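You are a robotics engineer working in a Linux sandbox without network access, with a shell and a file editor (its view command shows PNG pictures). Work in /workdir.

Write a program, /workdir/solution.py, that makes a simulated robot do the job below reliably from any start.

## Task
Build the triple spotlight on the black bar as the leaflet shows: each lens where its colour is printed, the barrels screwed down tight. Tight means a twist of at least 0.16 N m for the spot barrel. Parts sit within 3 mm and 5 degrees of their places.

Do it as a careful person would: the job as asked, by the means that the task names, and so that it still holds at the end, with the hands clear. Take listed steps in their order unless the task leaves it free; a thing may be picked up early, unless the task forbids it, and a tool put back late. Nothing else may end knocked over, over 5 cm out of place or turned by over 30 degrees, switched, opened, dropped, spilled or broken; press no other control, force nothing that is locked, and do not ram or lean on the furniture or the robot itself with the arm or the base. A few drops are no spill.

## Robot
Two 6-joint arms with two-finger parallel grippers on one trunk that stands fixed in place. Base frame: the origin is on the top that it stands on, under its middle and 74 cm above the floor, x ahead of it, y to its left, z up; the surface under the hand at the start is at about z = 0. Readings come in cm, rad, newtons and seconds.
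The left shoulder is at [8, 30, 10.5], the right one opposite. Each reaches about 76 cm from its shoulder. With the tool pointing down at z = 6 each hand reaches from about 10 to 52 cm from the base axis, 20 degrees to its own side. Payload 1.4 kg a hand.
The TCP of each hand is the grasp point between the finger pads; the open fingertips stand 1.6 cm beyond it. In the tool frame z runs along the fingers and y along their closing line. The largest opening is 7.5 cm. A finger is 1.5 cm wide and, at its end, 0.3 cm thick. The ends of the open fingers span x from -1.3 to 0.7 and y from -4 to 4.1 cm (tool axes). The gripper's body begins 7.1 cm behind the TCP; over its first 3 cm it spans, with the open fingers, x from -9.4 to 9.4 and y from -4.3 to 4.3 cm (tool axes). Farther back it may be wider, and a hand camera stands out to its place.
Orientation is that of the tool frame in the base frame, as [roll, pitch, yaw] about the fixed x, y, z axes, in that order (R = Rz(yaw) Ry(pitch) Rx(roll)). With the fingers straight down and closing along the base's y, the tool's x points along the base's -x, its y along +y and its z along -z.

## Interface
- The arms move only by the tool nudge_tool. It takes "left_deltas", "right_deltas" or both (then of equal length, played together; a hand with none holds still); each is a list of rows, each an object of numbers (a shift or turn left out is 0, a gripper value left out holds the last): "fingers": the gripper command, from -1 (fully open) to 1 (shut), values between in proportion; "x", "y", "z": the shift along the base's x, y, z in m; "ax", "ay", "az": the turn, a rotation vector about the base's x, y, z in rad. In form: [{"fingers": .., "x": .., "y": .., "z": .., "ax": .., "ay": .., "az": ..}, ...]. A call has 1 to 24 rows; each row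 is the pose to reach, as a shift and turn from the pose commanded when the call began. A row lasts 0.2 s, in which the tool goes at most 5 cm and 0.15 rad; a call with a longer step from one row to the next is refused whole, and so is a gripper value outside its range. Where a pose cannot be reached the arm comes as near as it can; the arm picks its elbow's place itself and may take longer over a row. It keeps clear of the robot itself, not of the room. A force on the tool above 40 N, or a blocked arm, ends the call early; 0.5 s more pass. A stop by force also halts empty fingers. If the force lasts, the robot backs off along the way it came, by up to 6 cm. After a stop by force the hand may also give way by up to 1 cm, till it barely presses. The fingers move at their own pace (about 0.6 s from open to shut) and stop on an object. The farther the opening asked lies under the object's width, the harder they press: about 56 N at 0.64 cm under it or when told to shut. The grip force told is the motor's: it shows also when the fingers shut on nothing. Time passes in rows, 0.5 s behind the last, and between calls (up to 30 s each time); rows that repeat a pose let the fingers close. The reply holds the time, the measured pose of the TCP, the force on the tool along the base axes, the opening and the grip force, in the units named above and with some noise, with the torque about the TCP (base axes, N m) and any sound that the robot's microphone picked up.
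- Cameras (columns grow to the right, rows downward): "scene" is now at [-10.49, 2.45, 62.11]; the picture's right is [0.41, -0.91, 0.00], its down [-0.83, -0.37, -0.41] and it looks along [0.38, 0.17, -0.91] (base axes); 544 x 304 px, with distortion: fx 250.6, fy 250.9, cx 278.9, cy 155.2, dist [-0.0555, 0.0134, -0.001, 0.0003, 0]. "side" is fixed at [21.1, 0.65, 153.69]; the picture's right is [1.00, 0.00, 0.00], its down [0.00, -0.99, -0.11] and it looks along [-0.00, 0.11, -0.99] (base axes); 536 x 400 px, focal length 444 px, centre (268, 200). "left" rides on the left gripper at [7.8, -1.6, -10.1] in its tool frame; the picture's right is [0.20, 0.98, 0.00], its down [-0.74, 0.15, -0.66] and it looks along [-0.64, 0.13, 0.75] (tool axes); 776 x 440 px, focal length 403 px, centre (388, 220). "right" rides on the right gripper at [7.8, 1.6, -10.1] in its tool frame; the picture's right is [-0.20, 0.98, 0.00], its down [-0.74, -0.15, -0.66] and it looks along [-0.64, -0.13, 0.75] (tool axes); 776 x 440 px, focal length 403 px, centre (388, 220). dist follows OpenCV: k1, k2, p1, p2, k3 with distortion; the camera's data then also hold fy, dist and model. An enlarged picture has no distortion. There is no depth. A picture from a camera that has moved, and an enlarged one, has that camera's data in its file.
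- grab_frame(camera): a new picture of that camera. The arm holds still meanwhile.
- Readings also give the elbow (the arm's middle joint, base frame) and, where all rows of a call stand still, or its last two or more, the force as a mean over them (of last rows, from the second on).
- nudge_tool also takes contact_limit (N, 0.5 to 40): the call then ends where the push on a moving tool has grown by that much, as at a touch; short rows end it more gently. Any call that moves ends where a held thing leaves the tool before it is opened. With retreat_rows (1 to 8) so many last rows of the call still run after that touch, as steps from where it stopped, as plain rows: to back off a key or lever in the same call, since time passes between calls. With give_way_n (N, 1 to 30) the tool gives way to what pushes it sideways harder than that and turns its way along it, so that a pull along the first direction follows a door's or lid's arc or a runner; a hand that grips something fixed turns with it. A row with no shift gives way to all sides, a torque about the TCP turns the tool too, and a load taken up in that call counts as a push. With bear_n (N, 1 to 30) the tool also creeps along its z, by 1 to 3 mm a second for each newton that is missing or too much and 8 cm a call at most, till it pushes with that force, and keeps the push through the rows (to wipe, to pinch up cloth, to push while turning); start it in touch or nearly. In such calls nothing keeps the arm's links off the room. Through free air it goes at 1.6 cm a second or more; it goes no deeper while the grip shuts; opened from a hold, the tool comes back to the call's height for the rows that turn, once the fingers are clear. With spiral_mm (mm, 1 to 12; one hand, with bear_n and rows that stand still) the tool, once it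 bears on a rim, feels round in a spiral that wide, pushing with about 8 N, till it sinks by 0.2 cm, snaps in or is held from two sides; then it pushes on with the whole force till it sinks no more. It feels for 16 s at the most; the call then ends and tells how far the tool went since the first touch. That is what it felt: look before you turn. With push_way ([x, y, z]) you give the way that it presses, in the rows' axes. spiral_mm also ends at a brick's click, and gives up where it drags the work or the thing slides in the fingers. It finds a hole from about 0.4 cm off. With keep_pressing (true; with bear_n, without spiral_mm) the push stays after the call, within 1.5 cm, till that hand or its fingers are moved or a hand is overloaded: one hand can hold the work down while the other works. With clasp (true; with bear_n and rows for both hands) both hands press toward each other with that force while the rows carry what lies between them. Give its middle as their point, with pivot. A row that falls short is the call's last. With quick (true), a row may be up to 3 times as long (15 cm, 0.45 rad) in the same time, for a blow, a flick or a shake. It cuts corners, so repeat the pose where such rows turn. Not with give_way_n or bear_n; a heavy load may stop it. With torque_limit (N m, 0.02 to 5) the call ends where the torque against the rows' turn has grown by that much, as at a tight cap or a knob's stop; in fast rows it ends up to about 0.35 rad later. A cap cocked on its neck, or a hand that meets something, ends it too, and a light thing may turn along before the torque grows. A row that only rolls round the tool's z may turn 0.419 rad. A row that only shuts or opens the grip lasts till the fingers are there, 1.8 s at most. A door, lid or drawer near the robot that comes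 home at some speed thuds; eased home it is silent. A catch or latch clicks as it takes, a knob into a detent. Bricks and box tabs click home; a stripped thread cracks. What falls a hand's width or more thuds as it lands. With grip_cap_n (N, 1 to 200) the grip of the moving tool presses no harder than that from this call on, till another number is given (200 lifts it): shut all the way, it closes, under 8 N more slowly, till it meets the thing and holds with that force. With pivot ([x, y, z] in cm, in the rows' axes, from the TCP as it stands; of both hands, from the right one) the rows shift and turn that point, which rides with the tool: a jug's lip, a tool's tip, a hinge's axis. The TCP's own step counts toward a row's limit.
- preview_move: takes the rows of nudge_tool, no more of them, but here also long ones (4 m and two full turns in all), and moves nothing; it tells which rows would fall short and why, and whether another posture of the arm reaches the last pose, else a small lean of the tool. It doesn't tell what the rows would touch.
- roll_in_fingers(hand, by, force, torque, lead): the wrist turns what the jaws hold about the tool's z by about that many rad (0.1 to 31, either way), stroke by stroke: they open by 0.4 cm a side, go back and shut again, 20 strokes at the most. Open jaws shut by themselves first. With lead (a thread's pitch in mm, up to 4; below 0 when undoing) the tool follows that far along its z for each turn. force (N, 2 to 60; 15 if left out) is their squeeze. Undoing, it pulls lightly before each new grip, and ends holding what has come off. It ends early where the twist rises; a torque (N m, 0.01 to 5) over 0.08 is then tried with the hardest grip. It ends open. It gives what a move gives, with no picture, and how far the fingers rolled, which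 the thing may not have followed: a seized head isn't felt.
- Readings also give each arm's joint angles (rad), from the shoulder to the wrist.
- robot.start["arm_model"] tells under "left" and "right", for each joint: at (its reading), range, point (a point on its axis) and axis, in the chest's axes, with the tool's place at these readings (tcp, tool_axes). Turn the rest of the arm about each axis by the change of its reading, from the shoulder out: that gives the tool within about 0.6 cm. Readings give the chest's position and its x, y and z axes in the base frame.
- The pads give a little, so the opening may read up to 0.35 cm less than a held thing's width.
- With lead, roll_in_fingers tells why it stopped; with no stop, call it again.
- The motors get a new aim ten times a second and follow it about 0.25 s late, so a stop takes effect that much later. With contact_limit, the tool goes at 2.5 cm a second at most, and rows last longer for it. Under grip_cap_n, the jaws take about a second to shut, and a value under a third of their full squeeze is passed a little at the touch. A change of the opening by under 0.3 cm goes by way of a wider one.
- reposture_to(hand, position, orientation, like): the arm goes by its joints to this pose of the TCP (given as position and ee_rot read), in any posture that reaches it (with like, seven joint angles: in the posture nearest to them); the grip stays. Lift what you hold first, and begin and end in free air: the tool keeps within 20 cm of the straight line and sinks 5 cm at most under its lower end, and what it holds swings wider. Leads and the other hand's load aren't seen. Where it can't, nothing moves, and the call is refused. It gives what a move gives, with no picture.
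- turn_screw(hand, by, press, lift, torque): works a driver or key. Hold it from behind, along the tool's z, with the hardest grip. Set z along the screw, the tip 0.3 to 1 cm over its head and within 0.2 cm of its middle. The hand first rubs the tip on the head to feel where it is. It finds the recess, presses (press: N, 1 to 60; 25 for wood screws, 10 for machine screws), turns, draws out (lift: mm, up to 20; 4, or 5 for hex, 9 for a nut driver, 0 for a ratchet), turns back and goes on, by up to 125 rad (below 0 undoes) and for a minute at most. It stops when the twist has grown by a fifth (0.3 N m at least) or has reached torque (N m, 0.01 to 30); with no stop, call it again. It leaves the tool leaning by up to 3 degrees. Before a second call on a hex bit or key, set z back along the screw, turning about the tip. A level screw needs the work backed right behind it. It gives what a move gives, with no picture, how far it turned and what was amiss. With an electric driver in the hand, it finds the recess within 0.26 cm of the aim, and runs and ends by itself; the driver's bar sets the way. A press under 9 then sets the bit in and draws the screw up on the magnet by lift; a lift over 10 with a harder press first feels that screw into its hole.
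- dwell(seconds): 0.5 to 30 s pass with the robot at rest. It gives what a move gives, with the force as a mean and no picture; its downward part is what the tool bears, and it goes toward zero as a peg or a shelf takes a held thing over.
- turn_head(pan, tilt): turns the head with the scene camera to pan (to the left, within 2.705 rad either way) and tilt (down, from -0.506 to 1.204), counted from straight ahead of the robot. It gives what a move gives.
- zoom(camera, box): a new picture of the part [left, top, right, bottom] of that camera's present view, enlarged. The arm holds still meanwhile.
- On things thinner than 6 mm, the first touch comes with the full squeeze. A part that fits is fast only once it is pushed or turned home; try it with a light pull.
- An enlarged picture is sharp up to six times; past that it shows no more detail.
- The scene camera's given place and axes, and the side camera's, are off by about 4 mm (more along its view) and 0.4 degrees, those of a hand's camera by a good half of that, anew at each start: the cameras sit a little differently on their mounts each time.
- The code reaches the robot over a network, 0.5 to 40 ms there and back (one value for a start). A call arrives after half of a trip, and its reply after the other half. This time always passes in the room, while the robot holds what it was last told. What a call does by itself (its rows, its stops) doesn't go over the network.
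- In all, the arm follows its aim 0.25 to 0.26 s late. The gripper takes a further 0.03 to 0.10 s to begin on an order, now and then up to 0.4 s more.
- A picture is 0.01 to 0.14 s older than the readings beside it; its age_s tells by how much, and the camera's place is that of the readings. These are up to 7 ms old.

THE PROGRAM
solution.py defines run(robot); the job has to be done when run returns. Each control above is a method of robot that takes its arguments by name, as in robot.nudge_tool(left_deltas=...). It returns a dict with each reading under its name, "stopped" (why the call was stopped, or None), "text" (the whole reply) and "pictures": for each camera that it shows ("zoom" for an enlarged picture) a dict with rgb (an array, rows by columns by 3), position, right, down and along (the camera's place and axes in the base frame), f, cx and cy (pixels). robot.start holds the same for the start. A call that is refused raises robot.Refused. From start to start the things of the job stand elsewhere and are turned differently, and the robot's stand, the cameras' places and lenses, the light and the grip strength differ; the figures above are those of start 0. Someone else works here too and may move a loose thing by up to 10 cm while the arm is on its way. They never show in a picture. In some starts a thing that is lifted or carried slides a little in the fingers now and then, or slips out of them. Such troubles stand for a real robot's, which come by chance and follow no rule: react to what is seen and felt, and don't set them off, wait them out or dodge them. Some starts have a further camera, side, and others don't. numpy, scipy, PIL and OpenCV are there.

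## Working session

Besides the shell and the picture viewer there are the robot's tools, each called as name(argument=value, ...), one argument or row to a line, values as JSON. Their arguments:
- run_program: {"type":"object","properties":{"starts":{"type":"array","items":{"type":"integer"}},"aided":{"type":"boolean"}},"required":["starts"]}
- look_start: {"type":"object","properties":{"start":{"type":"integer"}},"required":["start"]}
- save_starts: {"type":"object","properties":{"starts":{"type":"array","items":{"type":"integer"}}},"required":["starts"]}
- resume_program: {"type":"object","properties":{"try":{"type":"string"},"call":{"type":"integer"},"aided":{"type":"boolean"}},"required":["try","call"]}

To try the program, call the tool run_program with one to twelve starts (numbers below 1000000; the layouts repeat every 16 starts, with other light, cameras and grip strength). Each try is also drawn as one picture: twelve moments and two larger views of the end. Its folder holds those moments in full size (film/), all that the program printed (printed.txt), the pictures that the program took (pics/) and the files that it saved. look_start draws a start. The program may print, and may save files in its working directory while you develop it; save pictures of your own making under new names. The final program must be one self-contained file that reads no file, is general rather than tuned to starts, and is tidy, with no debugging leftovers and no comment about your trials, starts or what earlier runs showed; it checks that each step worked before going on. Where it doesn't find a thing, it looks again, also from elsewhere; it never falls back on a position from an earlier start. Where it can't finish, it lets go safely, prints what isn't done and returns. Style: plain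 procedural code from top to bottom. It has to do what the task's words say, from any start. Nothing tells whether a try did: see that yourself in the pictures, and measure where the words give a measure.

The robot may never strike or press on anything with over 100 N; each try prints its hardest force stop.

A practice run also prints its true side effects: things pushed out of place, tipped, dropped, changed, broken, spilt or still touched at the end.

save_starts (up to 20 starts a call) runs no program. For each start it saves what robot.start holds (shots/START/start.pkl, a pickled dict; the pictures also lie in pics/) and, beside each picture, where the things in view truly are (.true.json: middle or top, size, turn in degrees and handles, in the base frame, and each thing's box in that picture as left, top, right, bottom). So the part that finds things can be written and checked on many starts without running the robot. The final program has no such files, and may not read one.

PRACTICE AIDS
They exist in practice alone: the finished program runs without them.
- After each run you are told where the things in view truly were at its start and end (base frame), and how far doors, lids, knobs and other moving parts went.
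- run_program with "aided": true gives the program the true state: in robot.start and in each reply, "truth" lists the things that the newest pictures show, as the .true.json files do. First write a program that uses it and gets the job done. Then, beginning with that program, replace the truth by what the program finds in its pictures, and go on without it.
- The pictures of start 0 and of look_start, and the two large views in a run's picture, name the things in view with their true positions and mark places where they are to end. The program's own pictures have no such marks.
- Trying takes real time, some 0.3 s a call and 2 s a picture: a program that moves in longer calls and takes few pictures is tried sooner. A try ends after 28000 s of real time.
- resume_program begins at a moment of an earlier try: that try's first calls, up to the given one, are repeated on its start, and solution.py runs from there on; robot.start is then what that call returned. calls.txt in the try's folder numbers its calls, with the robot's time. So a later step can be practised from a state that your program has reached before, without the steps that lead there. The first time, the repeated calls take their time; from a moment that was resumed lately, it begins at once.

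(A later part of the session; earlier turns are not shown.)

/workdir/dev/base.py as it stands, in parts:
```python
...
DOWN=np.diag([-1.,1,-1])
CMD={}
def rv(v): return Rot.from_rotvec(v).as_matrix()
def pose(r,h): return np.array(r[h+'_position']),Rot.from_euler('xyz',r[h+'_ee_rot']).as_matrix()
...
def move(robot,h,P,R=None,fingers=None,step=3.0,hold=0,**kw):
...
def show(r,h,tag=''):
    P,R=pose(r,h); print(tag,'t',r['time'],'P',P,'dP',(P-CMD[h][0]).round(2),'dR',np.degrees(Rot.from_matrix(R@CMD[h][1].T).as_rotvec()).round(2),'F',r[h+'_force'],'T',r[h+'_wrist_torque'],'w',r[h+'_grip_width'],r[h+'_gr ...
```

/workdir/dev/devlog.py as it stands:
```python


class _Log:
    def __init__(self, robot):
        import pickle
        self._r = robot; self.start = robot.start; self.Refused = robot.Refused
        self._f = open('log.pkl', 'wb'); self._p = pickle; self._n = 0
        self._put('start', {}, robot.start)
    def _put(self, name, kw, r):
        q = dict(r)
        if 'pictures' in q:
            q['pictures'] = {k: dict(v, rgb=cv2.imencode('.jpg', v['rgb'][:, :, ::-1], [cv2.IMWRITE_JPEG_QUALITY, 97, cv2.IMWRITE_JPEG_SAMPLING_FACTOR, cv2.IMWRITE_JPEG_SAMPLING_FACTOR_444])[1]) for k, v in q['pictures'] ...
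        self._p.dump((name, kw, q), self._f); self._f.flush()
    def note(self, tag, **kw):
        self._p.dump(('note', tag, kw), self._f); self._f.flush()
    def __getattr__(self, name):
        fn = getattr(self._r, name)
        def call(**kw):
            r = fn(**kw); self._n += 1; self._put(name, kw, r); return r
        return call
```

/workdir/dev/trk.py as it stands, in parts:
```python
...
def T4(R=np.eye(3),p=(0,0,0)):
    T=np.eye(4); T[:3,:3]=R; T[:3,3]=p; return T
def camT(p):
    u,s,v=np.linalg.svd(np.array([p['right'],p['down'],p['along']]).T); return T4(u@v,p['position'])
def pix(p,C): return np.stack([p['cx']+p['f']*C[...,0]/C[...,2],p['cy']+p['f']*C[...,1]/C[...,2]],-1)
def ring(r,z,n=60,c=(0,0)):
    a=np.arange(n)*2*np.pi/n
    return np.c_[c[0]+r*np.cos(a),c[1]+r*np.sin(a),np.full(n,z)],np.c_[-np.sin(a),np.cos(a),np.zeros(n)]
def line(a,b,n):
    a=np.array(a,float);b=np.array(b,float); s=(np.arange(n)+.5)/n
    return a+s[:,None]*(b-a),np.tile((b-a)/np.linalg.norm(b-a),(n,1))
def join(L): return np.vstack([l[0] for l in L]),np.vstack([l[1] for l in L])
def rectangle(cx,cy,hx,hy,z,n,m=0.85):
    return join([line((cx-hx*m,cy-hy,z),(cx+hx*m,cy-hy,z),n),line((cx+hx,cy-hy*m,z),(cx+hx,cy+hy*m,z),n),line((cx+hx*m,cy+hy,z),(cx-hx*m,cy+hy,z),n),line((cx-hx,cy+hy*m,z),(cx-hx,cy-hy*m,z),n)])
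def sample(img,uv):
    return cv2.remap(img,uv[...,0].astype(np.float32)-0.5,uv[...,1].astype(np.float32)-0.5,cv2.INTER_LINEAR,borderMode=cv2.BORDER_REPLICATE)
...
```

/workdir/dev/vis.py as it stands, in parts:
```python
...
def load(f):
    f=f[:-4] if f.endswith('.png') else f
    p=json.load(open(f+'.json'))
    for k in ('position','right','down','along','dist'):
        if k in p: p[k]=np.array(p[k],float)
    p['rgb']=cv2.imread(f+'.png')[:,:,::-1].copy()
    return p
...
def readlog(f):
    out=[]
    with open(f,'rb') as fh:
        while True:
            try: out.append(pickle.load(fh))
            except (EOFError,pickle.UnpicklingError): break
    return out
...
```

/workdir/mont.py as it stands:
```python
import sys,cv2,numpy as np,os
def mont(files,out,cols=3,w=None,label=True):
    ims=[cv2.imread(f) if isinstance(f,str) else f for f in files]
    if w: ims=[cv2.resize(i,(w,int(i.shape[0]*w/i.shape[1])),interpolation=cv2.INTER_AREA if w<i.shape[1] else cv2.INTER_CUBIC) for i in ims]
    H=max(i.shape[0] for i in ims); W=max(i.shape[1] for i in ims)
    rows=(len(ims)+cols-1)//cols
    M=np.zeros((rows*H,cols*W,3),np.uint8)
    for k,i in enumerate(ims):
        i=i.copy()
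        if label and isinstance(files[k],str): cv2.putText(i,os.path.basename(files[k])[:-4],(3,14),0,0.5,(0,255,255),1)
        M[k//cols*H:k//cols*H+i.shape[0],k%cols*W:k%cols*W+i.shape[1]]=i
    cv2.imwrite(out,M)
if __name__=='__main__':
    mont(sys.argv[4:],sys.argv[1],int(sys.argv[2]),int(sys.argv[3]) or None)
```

View /workdir/pics/a.png

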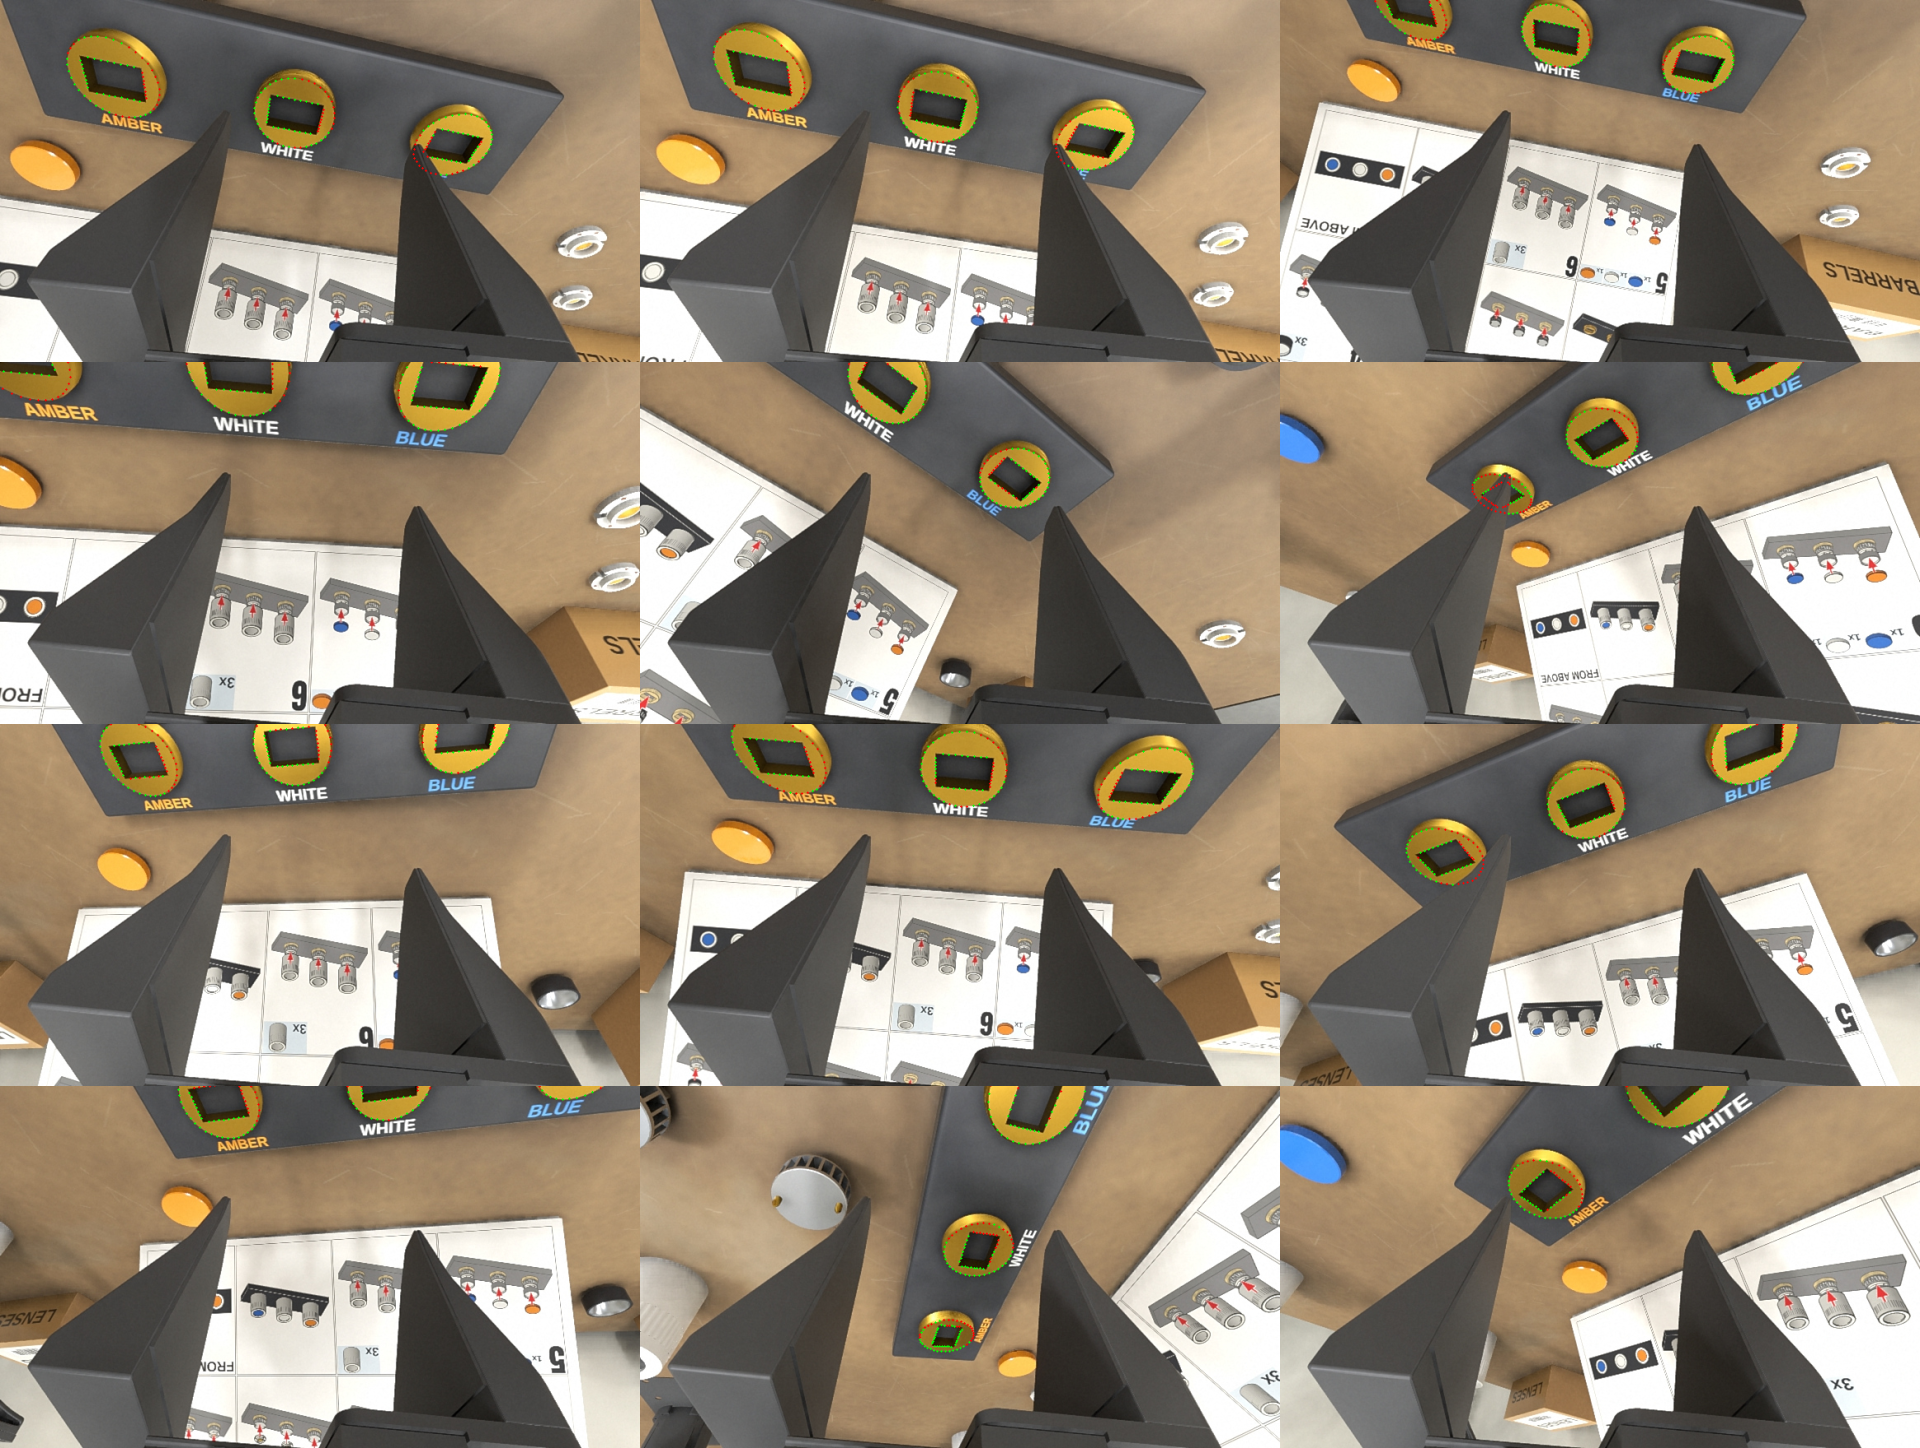

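```bash
cd /workdir; cat > dev/e2.py <<'EOF'
def proj(p,P):
    d=np.array(P)-p['position']; z=d@p['along']
    return p['cx']+p['f']*(d@p['right'])/z, p['cy']+p['f']*(d@p['down'])/z
def run(robot):
    robot=_Log(robot)
    for h in ('left','right'):
        CMD[h]=(pose(robot.start,h)[0],DOWN)
    bar=[t for t in robot.start['truth'] if t['name']=='ceiling bar'][0]
    if abs(bar['centre'][1]-6.1)<.2:
        jobs=[('left',(63,32.1,1.2),(52,30,5),0.15),('left',(51.2,41.2,.6),(45,36,4.5),0.35)]
    else:
        jobs=[('left',(49.8,16.7,1.8),(44,24,5),-0.6),('right',(52.2,-46.3,.6),(45,-43,4.5),-0.35)]
    for h,X,P,yaw in jobs:
        R=rv([0,0,yaw])@rv([0,-0.7,0])@DOWN
        move(robot,h,[36,CMD[h][0][1],14]); move(robot,h,[P[0],P[1],16],R)
        r=move(robot,h,P); show(r,h)
        p=robot.grab_frame(camera=h)['pictures'][h]; u,v=proj(p,X)
        w=90; robot.zoom(camera=h,box=[int(u-w),int(v-w*.57),int(u+w),int(v+w*.57)])
        move(robot,h,[P[0],P[1],16],R)
EOF
cat dev/base.py dev/devlog.py dev/e2.py > solution.py
```

```text
(no output)
```

run_program(
  starts=[9,4],
  aided=true,
)

```text
start 9: the program ran to its end; ended at 11 s after 12 calls; force stops 0; side effects: none; picture: runs/006_start9/film.png
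truly, at the start (base frame, cm): ceiling bar middle [33.2, 6.1, 1.7], turned 90.0 degrees; heat sink middle [13.3, 10.8, 1.8], turned -142.0 degrees; led module middle [42.4, 35.0, 0.6], turned -67.0 degrees; reflector cup middle [19.3, 19.5, 1.2], turned 18.0 degrees; amber lens middle [43.7, -11.9, 0.6], turned -137.0 degrees; heat sink middle [19.4, 52.1, 1.8], turned 160.0 degrees; led module middle [34.3, 46.4, 0.6], turned 169.0 degrees; reflector cup middle [19.3, 33.3, 1.2], turned -142.0 degrees; white lens middle [39.3, -46.7, 0.6], turned -99.0 degrees; heat sink middle [22.4, 7.5, 1.8], turned 4.0 degrees; led module middle [51.2, 41.2, 0.6], turned -107.0 degrees; reflector cup middle [63.0, 32.1, 1.2], turned 144.0 degrees; blue lens middle [20.9, -16.8, 0.6], turned 111.0 degrees; spot barrel middle [10.6, -4.4, 3.5], turned 28.0 degrees; spot barrel middle [44.6, -36.3, 3.5], turned -141.0 degrees; spot barrel middle [20.6, -41.0, 3.5], turned -60.0 degrees
truly, at the end (base frame, cm): ceiling bar middle [33.2, 6.1, 1.7], turned 90.0 degrees; heat sink middle [13.3, 10.8, 1.8], turned -142.0 degrees; led module middle [42.4, 35.0, 0.6], turned -67.0 degrees; reflector cup middle [19.3, 19.5, 1.2], turned 18.0 degrees; amber lens middle [43.7, -11.9, 0.6], turned -137.0 degrees; heat sink middle [19.4, 52.1, 1.8], turned 160.0 degrees; led module middle [34.3, 46.4, 0.6], turned 169.0 degrees; reflector cup middle [19.3, 33.3, 1.2], turned -142.0 degrees; white lens middle [39.3, -46.7, 0.6], turned -99.0 degrees; heat sink middle [22.4, 7.5, 1.8], turned 4.0 degrees; led module middle [51.2, 41.2, 0.6], turned -107.0 degrees; reflector cup middle [63.0, 32.1, 1.2], turned 144.0 degrees; blue lens middle [20.9, -16.8, 0.6], turned 111.0 degrees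; spot barrel middle [10.6, -4.4, 3.5], turned 28.0 degrees; spot barrel middle [44.6, -36.3, 3.5], turned -141.0 degrees; spot barrel middle [20.6, -41.0, 3.5], turned -60.0 degrees
 t 4.1 P [51.39 29.93  5.56] dP [-0.61 -0.07  0.56] dR [-1.36  0.84 -1.32] F [0.3, 0.4, 0.9] T [0.0, 0.04, -0.05] w 7.49 0.1 None
 t 10.0 P [44.26 35.5   4.64] dP [-0.74 -0.5   0.14] dR [-1.23  1.15 -2.09] F [0.0, -0.3, 1.9] T [-0.07, 0.03, -0.05] w 7.49 0.1 None

start 4: the program ran to its end; ended at 11 s after 12 calls; force stops 0; side effects: none; picture: runs/006_start4/film.png
truly, at the start (base frame, cm): ceiling bar middle [33.8, -17.4, 1.7], turned -93.0 degrees; heat sink middle [43.1, 11.0, 1.8], turned 95.0 degrees; led module middle [22.8, -2.5, 0.6], turned 17.0 degrees; reflector cup middle [20.1, -13.8, 1.2], turned -3.0 degrees; amber lens middle [34.7, -45.6, 0.6], turned -158.0 degrees; heat sink middle [49.8, 16.7, 1.8], turned -77.0 degrees; led module middle [5.4, 15.0, 0.6], turned 12.0 degrees; reflector cup middle [33.6, 22.3, 1.2], turned -114.0 degrees; white lens middle [52.2, -46.3, 0.6], turned 67.0 degrees; heat sink middle [35.8, 13.4, 1.8], turned 14.0 degrees; led module middle [41.1, 2.7, 0.6], turned -54.0 degrees; reflector cup middle [14.3, 13.7, 1.2], turned -157.0 degrees; blue lens middle [12.5, -16.5, 0.6], turned 86.0 degrees; spot barrel middle [45.7, -13.5, 3.5], turned 94.0 degrees; spot barrel middle [29.9, -58.6, 3.5], turned -1.0 degrees; spot barrel middle [44.5, -33.5, 3.5], turned -17.0 degrees
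truly, at the end (base frame, cm): ceiling bar middle [33.8, -17.4, 1.7], turned -93.0 degrees; heat sink middle [43.1, 11.0, 1.8], turned 95.0 degrees; led module middle [22.8, -2.5, 0.6], turned 17.0 degrees; reflector cup middle [20.1, -13.8, 1.2], turned -3.0 degrees; amber lens middle [34.7, -45.6, 0.6], turned -158.0 degrees; heat sink middle [49.8, 16.7, 1.8], turned -77.0 degrees; led module middle [5.4, 15.0, 0.6], turned 12.0 degrees; reflector cup middle [33.6, 22.3, 1.2], turned -114.0 degrees; white lens middle [52.2, -46.3, 0.6], turned 67.0 degrees; heat sink middle [35.8, 13.4, 1.8], turned 14.0 degrees; led module middle [41.1, 2.7, 0.6], turned -54.0 degrees; reflector cup middle [14.3, 13.7, 1.2], turned -157.0 degrees; blue lens middle [12.5, -16.5, 0.6], turned 86.0 degrees; spot barrel middle [45.7, -13.5, 3.5], turned 94.0 degrees; spot barrel middle [29.9, -58.6, 3.5], turned -1.0 degrees; spot barrel middle [44.5, -33.5, 3.5], turned -17.0 degrees
 t 4.2 P [43.44 24.32  5.74] dP [-0.56  0.32  0.74] dR [-0.5   1.77  0.82] F [-0.2, -0.1, 0.9] T [0.01, 0.06, 0.06] w 7.52 0.0 None
 t 9.5 P [ 44.85 -42.42   5.37] dP [-0.15  0.58  0.87] dR [1.52 0.61 1.55] F [0.3, 0.5, 2.1] T [0.0, 0.01, 0.02] w 7.52 0.1 None
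```

```bash
cd /workdir; python3 mont.py pics/a.png 2 900 $(ls runs/006_start9/pics/*.png runs/007_start4/pics/*.png | grep -v 000_)
```

```text
ls: cannot access 'runs/007_start4/pics/*.png': No such file or directory
```

View /workdir/pics/a.png

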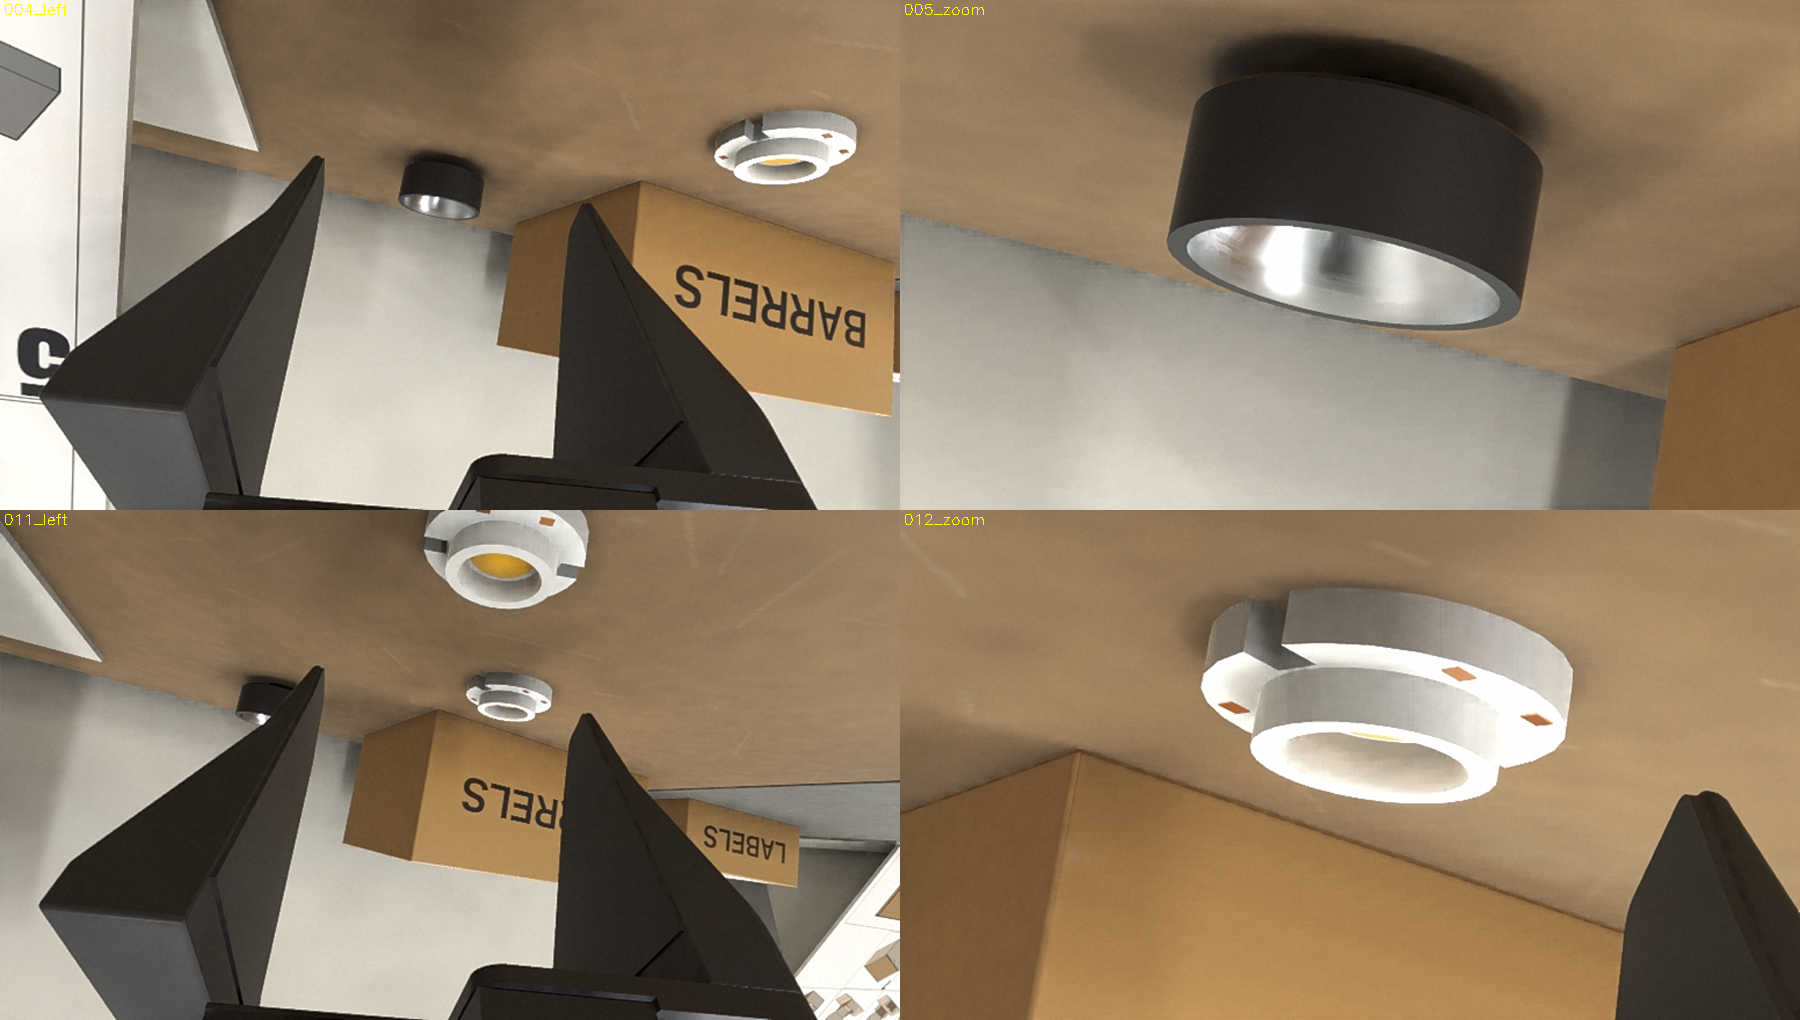

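```bash
cd /workdir; python3 mont.py pics/a.png 2 900 $(ls runs/006_start4/pics/*zoom.png | grep -v 000_)
```

```text
(no output)
```

View /workdir/pics/a.png

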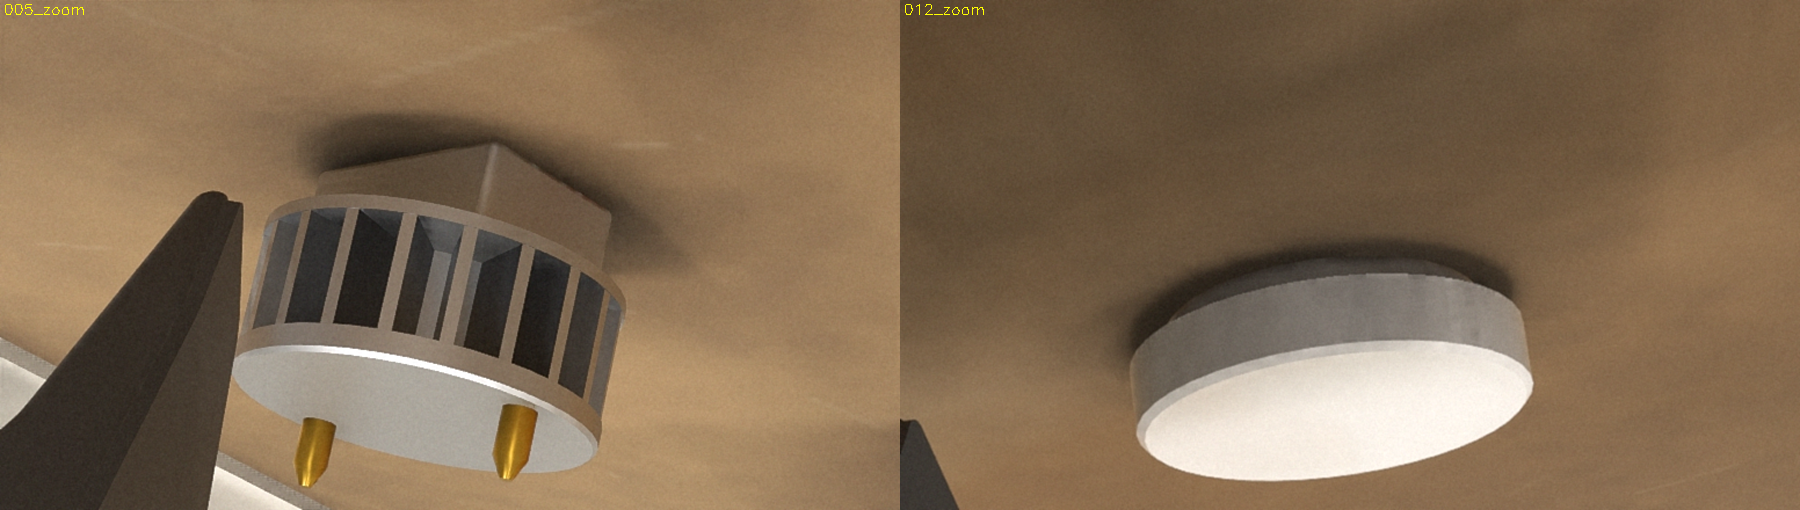

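```bash
cd /workdir; cat > dev/dims.py <<'EOF'
import sys; sys.path.insert(0,'dev'); sys.path.insert(0,'.')
from vis import readlog,pic,load
from trk import *
from mont import mont
from scipy.optimize import least_squares
np.set_printoptions(linewidth=200,suppress=True,precision=3)
def arc(r,z,eye,side,n=80,c=(0,0),m=0.0):
    X,D=ring(r,z,n,c); e=eye[:2]-np.array(c); f=((X[:,:2]-c)@e/r-r)/np.linalg.norm(e)
    return (X,D,(f*side>m) if side else np.ones(n,bool))
def corr(p,T,X,D,L):
    img=cv2.GaussianBlur(np.sqrt(p['rgb'].astype(np.float32)),(0,0),1.0)
    C=X@T[:3,:3].T+T[:3,3]; uv=pix(p,C); t=pix(p,C+0.01*D@T[:3,:3].T)-uv
    t/=np.linalg.norm(t,axis=1)[:,None]; n=np.c_[t[:,1],-t[:,0]]
    s=np.arange(-L-1,L+1.01,0.5)
    prof=sum(sample(img,uv[:,None]+s[None,:,None]*n[:,None]+k*t[:,None]) for k in (-1.5,0,1.5))/3
    g=np.linalg.norm(prof[:,2:]-prof[:,:-2],axis=2); s=s[1:-1]
    pk=(g[:,1:-1]>=g[:,2:])&(g[:,1:-1]>g[:,:-2])
    sc=np.where(pk,np.sqrt(g[:,1:-1])*np.exp(-0.5*(s[1:-1]/L)**2),0); k=sc.argmax(1)+1; i=np.arange(len(k))
    a,b,c=g[i,k-1],g[i,k],g[i,k+1]; d=s[k]+0.25*(a-c)/np.minimum(a-2*b+c,-1e-9)
    H,W=img.shape[:2]
    w=np.clip(b/0.3,0,1)*(sc.max(1)>0)*(uv[:,0]>3)*(uv[:,0]<W-3)*(uv[:,1]>3)*(uv[:,1]<H-3)
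    return uv+d[:,None]*n,n,w
def coarse(p,T,X,D,rng=2.0):
    img=cv2.GaussianBlur(np.sqrt(p['rgb'].astype(np.float32)),(0,0),2.5)
    gx=cv2.Sobel(img,-1,1,0); gy=cv2.Sobel(img,-1,0,1); best=(-1,)
    for sc in np.arange(.88,1.13,.02):
        T1=T.copy(); T1[:3,3]*=sc
        C=X@T1[:3,:3].T+T1[:3,3]; uv=pix(p,C); t=pix(p,C+0.01*D@T1[:3,:3].T)-uv; t/=np.linalg.norm(t,axis=1)[:,None]
        m=rng*p['f']/T1[2,3]; g=np.arange(-m,m,3.); S=np.stack(np.meshgrid(g,g),-1).reshape(-1,2)
        S=S[:32000]
        q=uv[None]+S[:,None]; v=np.sqrt(np.linalg.norm(sample(gx,q)*t[:,1,None]-sample(gy,q)*t[:,0,None],axis=2)).mean(1)
        k=v.argmax()
        if v[k]>best[0]:
            T2=T1.copy(); T2[:2,3]+=S[k]*T1[2,3]/p['f']; best=(v[k],T2)
    return best[1]
def bundle(views,model,d0,free,reach=(12,8,5,3,2,2),out='pics/a.png',rng=1.5):
    Ts=[];d=dict(d0); eyes=[]
    for p,W in views:
        T=np.linalg.inv(camT(p))@W; eye=np.linalg.inv(T)[:3,3]; eyes.append(eye)
        E=model(d,eye); X,D=join([(e[0][e[2]],e[1][e[2]]) for e in E]); Ts.append(coarse(p,T,X,D,rng) if rng else T)
    for it,L in enumerate(reach):
        obs=[]
        for (p,W),T in zip(views,Ts):
            eye=np.linalg.inv(T)[:3,3]; E=model(d,eye); X,D=join([(e[0][e[2]],e[1][e[2]]) for e in E]); obs.append((eye,[e[2] for e in E])+corr(p,T,X,D,L))
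        fr=free if it>1 else []
        def get(x):
            dd=dict(d); dd.update({k:d[k]+x[i] for i,k in enumerate(fr)}); y=x[len(fr):].reshape(-1,6)
            return dd,[T@T4(rv(v[3:]*0.3),v[:3]) for T,v in zip(Ts,y)]
        def f(x):
            dd,TT=get(x); r=[x*0.5]
            for (p,W),T,(eye,m,q,n,w) in zip(views,TT,obs):
                X=np.vstack([e[0][k] for e,k in zip(model(dd,eye),m)]); r.append(((pix(p,X@T[:3,:3].T+T[:3,3])-q)*n).sum(1)*w)
            return np.concatenate(r)
        d,Ts=get(least_squares(f,np.zeros(len(fr)+6*len(views)),loss='cauchy',f_scale=L*0.2,max_nfev=30).x)
    print({k:round(float(v),3) for k,v in d.items()})
    ims=[]
    for (p,W),T in zip(views,Ts):
        im=p['rgb'][:,:,::-1].copy(); eye=np.linalg.inv(T)[:3,3]
        for e in model(d,eye):
            for q in pix(p,e[0][e[2]]@T[:3,:3].T+T[:3,3]): cv2.circle(im,(int(q[0]*16-8),int(q[1]*16-8)),16,(0,0,255),-1,cv2.LINE_AA,4)
        ims.append(im)
    return ims
def ln(a,b,n,vis=True): return line(a,b,n)+(np.full(n,bool(vis)),)
def W(x,y,yaw): return T4(rv([0,0,np.radians(yaw)]),(x,y,0))
if __name__=='__main__':
    a='runs/003_start9/pics/'; ims=[]
    def led(d,eye):
        E=[arc(d['R'],0,eye,1),arc(d['R'],d['h'],eye,1),arc(d['ro'],1.2,eye,0),arc(d['ri'],1.2,eye,0),arc(d['ro'],d['h'],eye,1)]
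        for s in (-1,1):
            for u in (-1,1): E.append(ln((s*1.55,u*d['nw'],d['h']),(s*1.95,u*d['nw'],d['h']),6,s*eye[0]>-5))
        return E
    ims+=bundle([(load(a+'012_zoom'),W(42.4,35,-67)),(load(a+'015_zoom'),W(42.4,35,-67)),(load('runs/006_start9/pics/012_zoom'),W(51.2,41.2,-107))],led,dict(R=2,h=.6,ro=1.35,ri=1.0,nw=.25),['h','ro','ri','nw'])
    def cup(d,eye): return [arc(d['R'],2.3,eye,0),arc(d['ri'],2.3,eye,0),arc(d['R'],d['h'],eye,1)]
    ims+=bundle([(load(a+'032_zoom'),W(19.3,19.5,0)),(load('runs/006_start9/pics/005_zoom'),W(63,32.1,0))],cup,dict(R=2.2,ri=1.98,h=.5),['ri','h'],rng=2.5)
    def sink(d,eye):
        E=[arc(d['rt'],2.8,eye,0),arc(d['R'],d['h'],eye,1)]
        for s in (-1,1):
            c=np.array([s*d['pr'],0]); e=eye[:2]-c; e=np.array([-e[1],e[0]])/np.linalg.norm(e)
            for u in (-1,1): E.append(ln((*(c+u*d['pw']*e),2.85),(*(c+u*d['pw']*e),3.25),8))
        low=eye[2]<0.45*np.linalg.norm(eye[:2])
        for s in (-1,1):
            E.append(ln((s*d['fx'],-d['fy'],0),(s*d['fx'],d['fy'],0),12,low and s*eye[0]>2)); E.append(ln((-d['fx'],s*d['fy'],0),(d['fx'],s*d['fy'],0),12,low and s*eye[1]>2))
            for u in (-1,1): E.append(ln((s*d['fx'],u*d['fy'],0.05),(s*d['fx'],u*d['fy'],0.3),5,low and (s*eye[0]>2)!=(u*eye[1]>2)))
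        return E
    ims+=bundle([(load(a+'025_zoom'),W(22.4,7.5,4)),(load(a+'028_zoom'),W(22.4,7.5,4)),(load('runs/006_start4/pics/005_zoom'),W(49.8,16.7,-77))],sink,dict(R=2.1,rt=2.07,h=1.0,pr=1.68,pw=.2,fx=1.48,fy=.98),['rt','h','pr','pw','fx','fy'])
    def lens(d,eye): return [arc(d['rt'],1.2,eye,0),arc(d['R'],1.2-d['b'],eye,1),arc(d['R'],d['h'],eye,1),arc(d['rs'],0,eye,1,m=.6)]
    ims+=bundle([(load('runs/006_start4/pics/012_zoom'),W(52.2,-46.3,0))],lens,dict(R=2.2,rt=2.12,b=.08,h=.4,rs=1.85),['rt','b','h','rs'])
    mont(ims,'pics/a.png',3,660)
EOF
python3 dev/dims.py
```

```text
{'R': 2.0, 'h': 0.602, 'ro': 1.354, 'ri': 1.036, 'nw': 0.262}
{'R': 2.2, 'ri': 1.95, 'h': 0.593}
{'R': 2.1, 'rt': 2.089, 'h': 0.983, 'pr': 1.702, 'pw': 0.194, 'fx': 1.474, 'fy': 0.997}
{'R': 2.2, 'rt': 2.12, 'b': 0.085, 'h': 0.394, 'rs': 1.742}
```

View /workdir/pics/a.png

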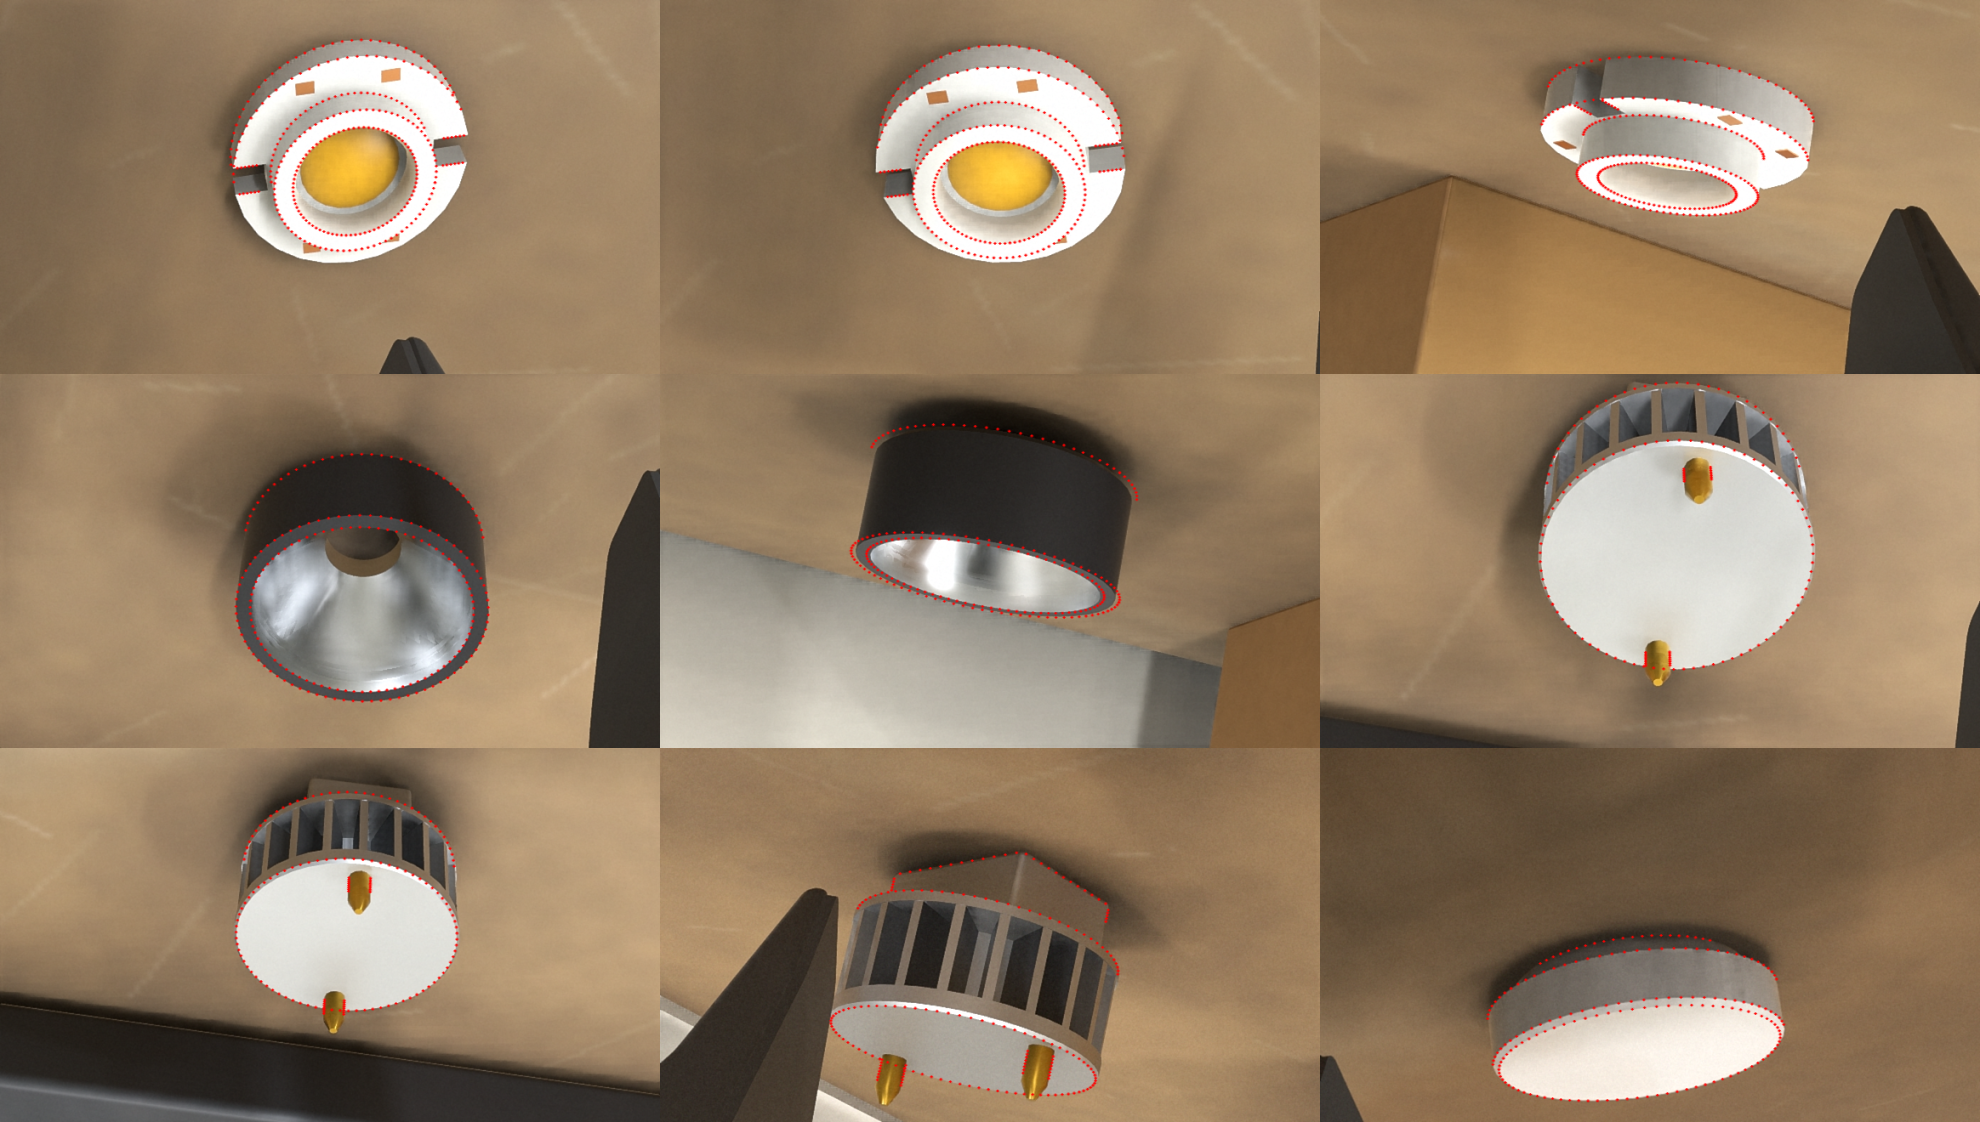

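```bash
cd /workdir; cat > dev/dims2.py <<'EOF'
import sys; sys.path.insert(0,'dev'); sys.path.insert(0,'.')
from dims import *
a='runs/003_start9/pics/'; ims=[]
def bar(d,eye):
    E=[]
    for k in (-1,0,1):
        c=(k*d['s'],0)
        E+=[arc(d['r'],3.4,eye,0,48,c),arc(d['rb'],d['h'],eye,1,48,c,m=.1)]
        X,D=rectangle(c[0],0,d['px'],d['py'],3.4,8); E.append((X,D,np.ones(len(X),bool)))
    for s in (-1,1):
        E.append(ln((-15,s*d['w'],d['hb']),(15,s*d['w'],d['hb']),40,s*eye[1]<4))
        E.append(ln((-15,s*d['w0'],0),(15,s*d['w0'],0),40,s*eye[1]>5))
        E.append(ln((s*d['l'],-4,d['hb']),(s*d['l'],4,d['hb']),14,s*eye[0]<15))
    return E
L=readlog('runs/005_start9/log.pkl'); G=[pic(r) for n,k,r in L if n=='grab_frame']
import pickle; cal=pickle.load(open('dev/cal1.pkl','rb'))
V=[]
for i in (0,25,58,60,65,66,68,78):
    p=G[i]; note,q,tool,tt,_=cal[i]; V.append((p,tool@np.linalg.inv(tt)@W(33.2,6.1,90)))
ims=bundle(V,bar,dict(s=10,r=2.35,rb=2.38,h=2.2,px=1.54,py=1.04,w=4.25,w0=4.25,hb=2.15,l=15.5),['r','rb','h','px','py','w','w0','hb','l'],rng=0,reach=(5,4,4,3,2,2,2))
ims+=bundle([(load(a+'020_zoom'),W(33.2,6.1,90)),(load(a+'023_zoom'),W(33.2,6.1,90))],bar,dict(s=10,r=2.35,rb=2.38,h=2.2,px=1.54,py=1.04,w=4.25,w0=4.25,hb=2.15,l=15.5),['rb','h','px','py','w'],rng=1.5)
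def barrel(d,eye):
    E=[arc(d['R'],7,eye,0),arc(d['ri'],7,eye,0),arc(2.8,0,eye,1)]
    X,D,m=arc(d['rb'],0,eye,-1); h=X+(eye-X)*7/eye[2]; E.append((X,D,m&(np.hypot(h[:,0],h[:,1])<1.8)))
    return E
ims+=bundle([(load(a+'010_zoom'),W(10.6,-4.4,0))],barrel,dict(R=2.78,ri=1.93,rb=2.42),['R','ri','rb'],rng=1)
ims.append(load(a+'027_left')['rgb'][:220,:388,::-1].copy())
mont(ims,'pics/a.png',3,660)
ims=[]
for h in ('left','right'):
  for s in range(0,16,2):
    p=load(f'shots/{s}/pics/000_{h}'); 
    im=p['rgb'][100:220,:,::-1]; im=np.hstack([im[:,230:310],im[:,470:550]]); ims.append(cv2.resize(im,None,fx=3,fy=3,interpolation=cv2.INTER_CUBIC))
mont(ims,'pics/b.png',4)
EOF
python3 dev/dims2.py
```

```text
{'s': 10.0, 'r': 2.325, 'rb': 2.406, 'h': 2.421, 'px': 1.529, 'py': 1.031, 'w': 4.15, 'w0': 4.102, 'hb': 2.294, 'l': 15.406}
{'s': 10.0, 'r': 2.35, 'rb': 2.455, 'h': 2.442, 'px': 1.558, 'py': 1.057, 'w': 4.34, 'w0': 4.25, 'hb': 2.15, 'l': 15.5}
{'R': 2.813, 'ri': 1.933, 'rb': 2.525}
```

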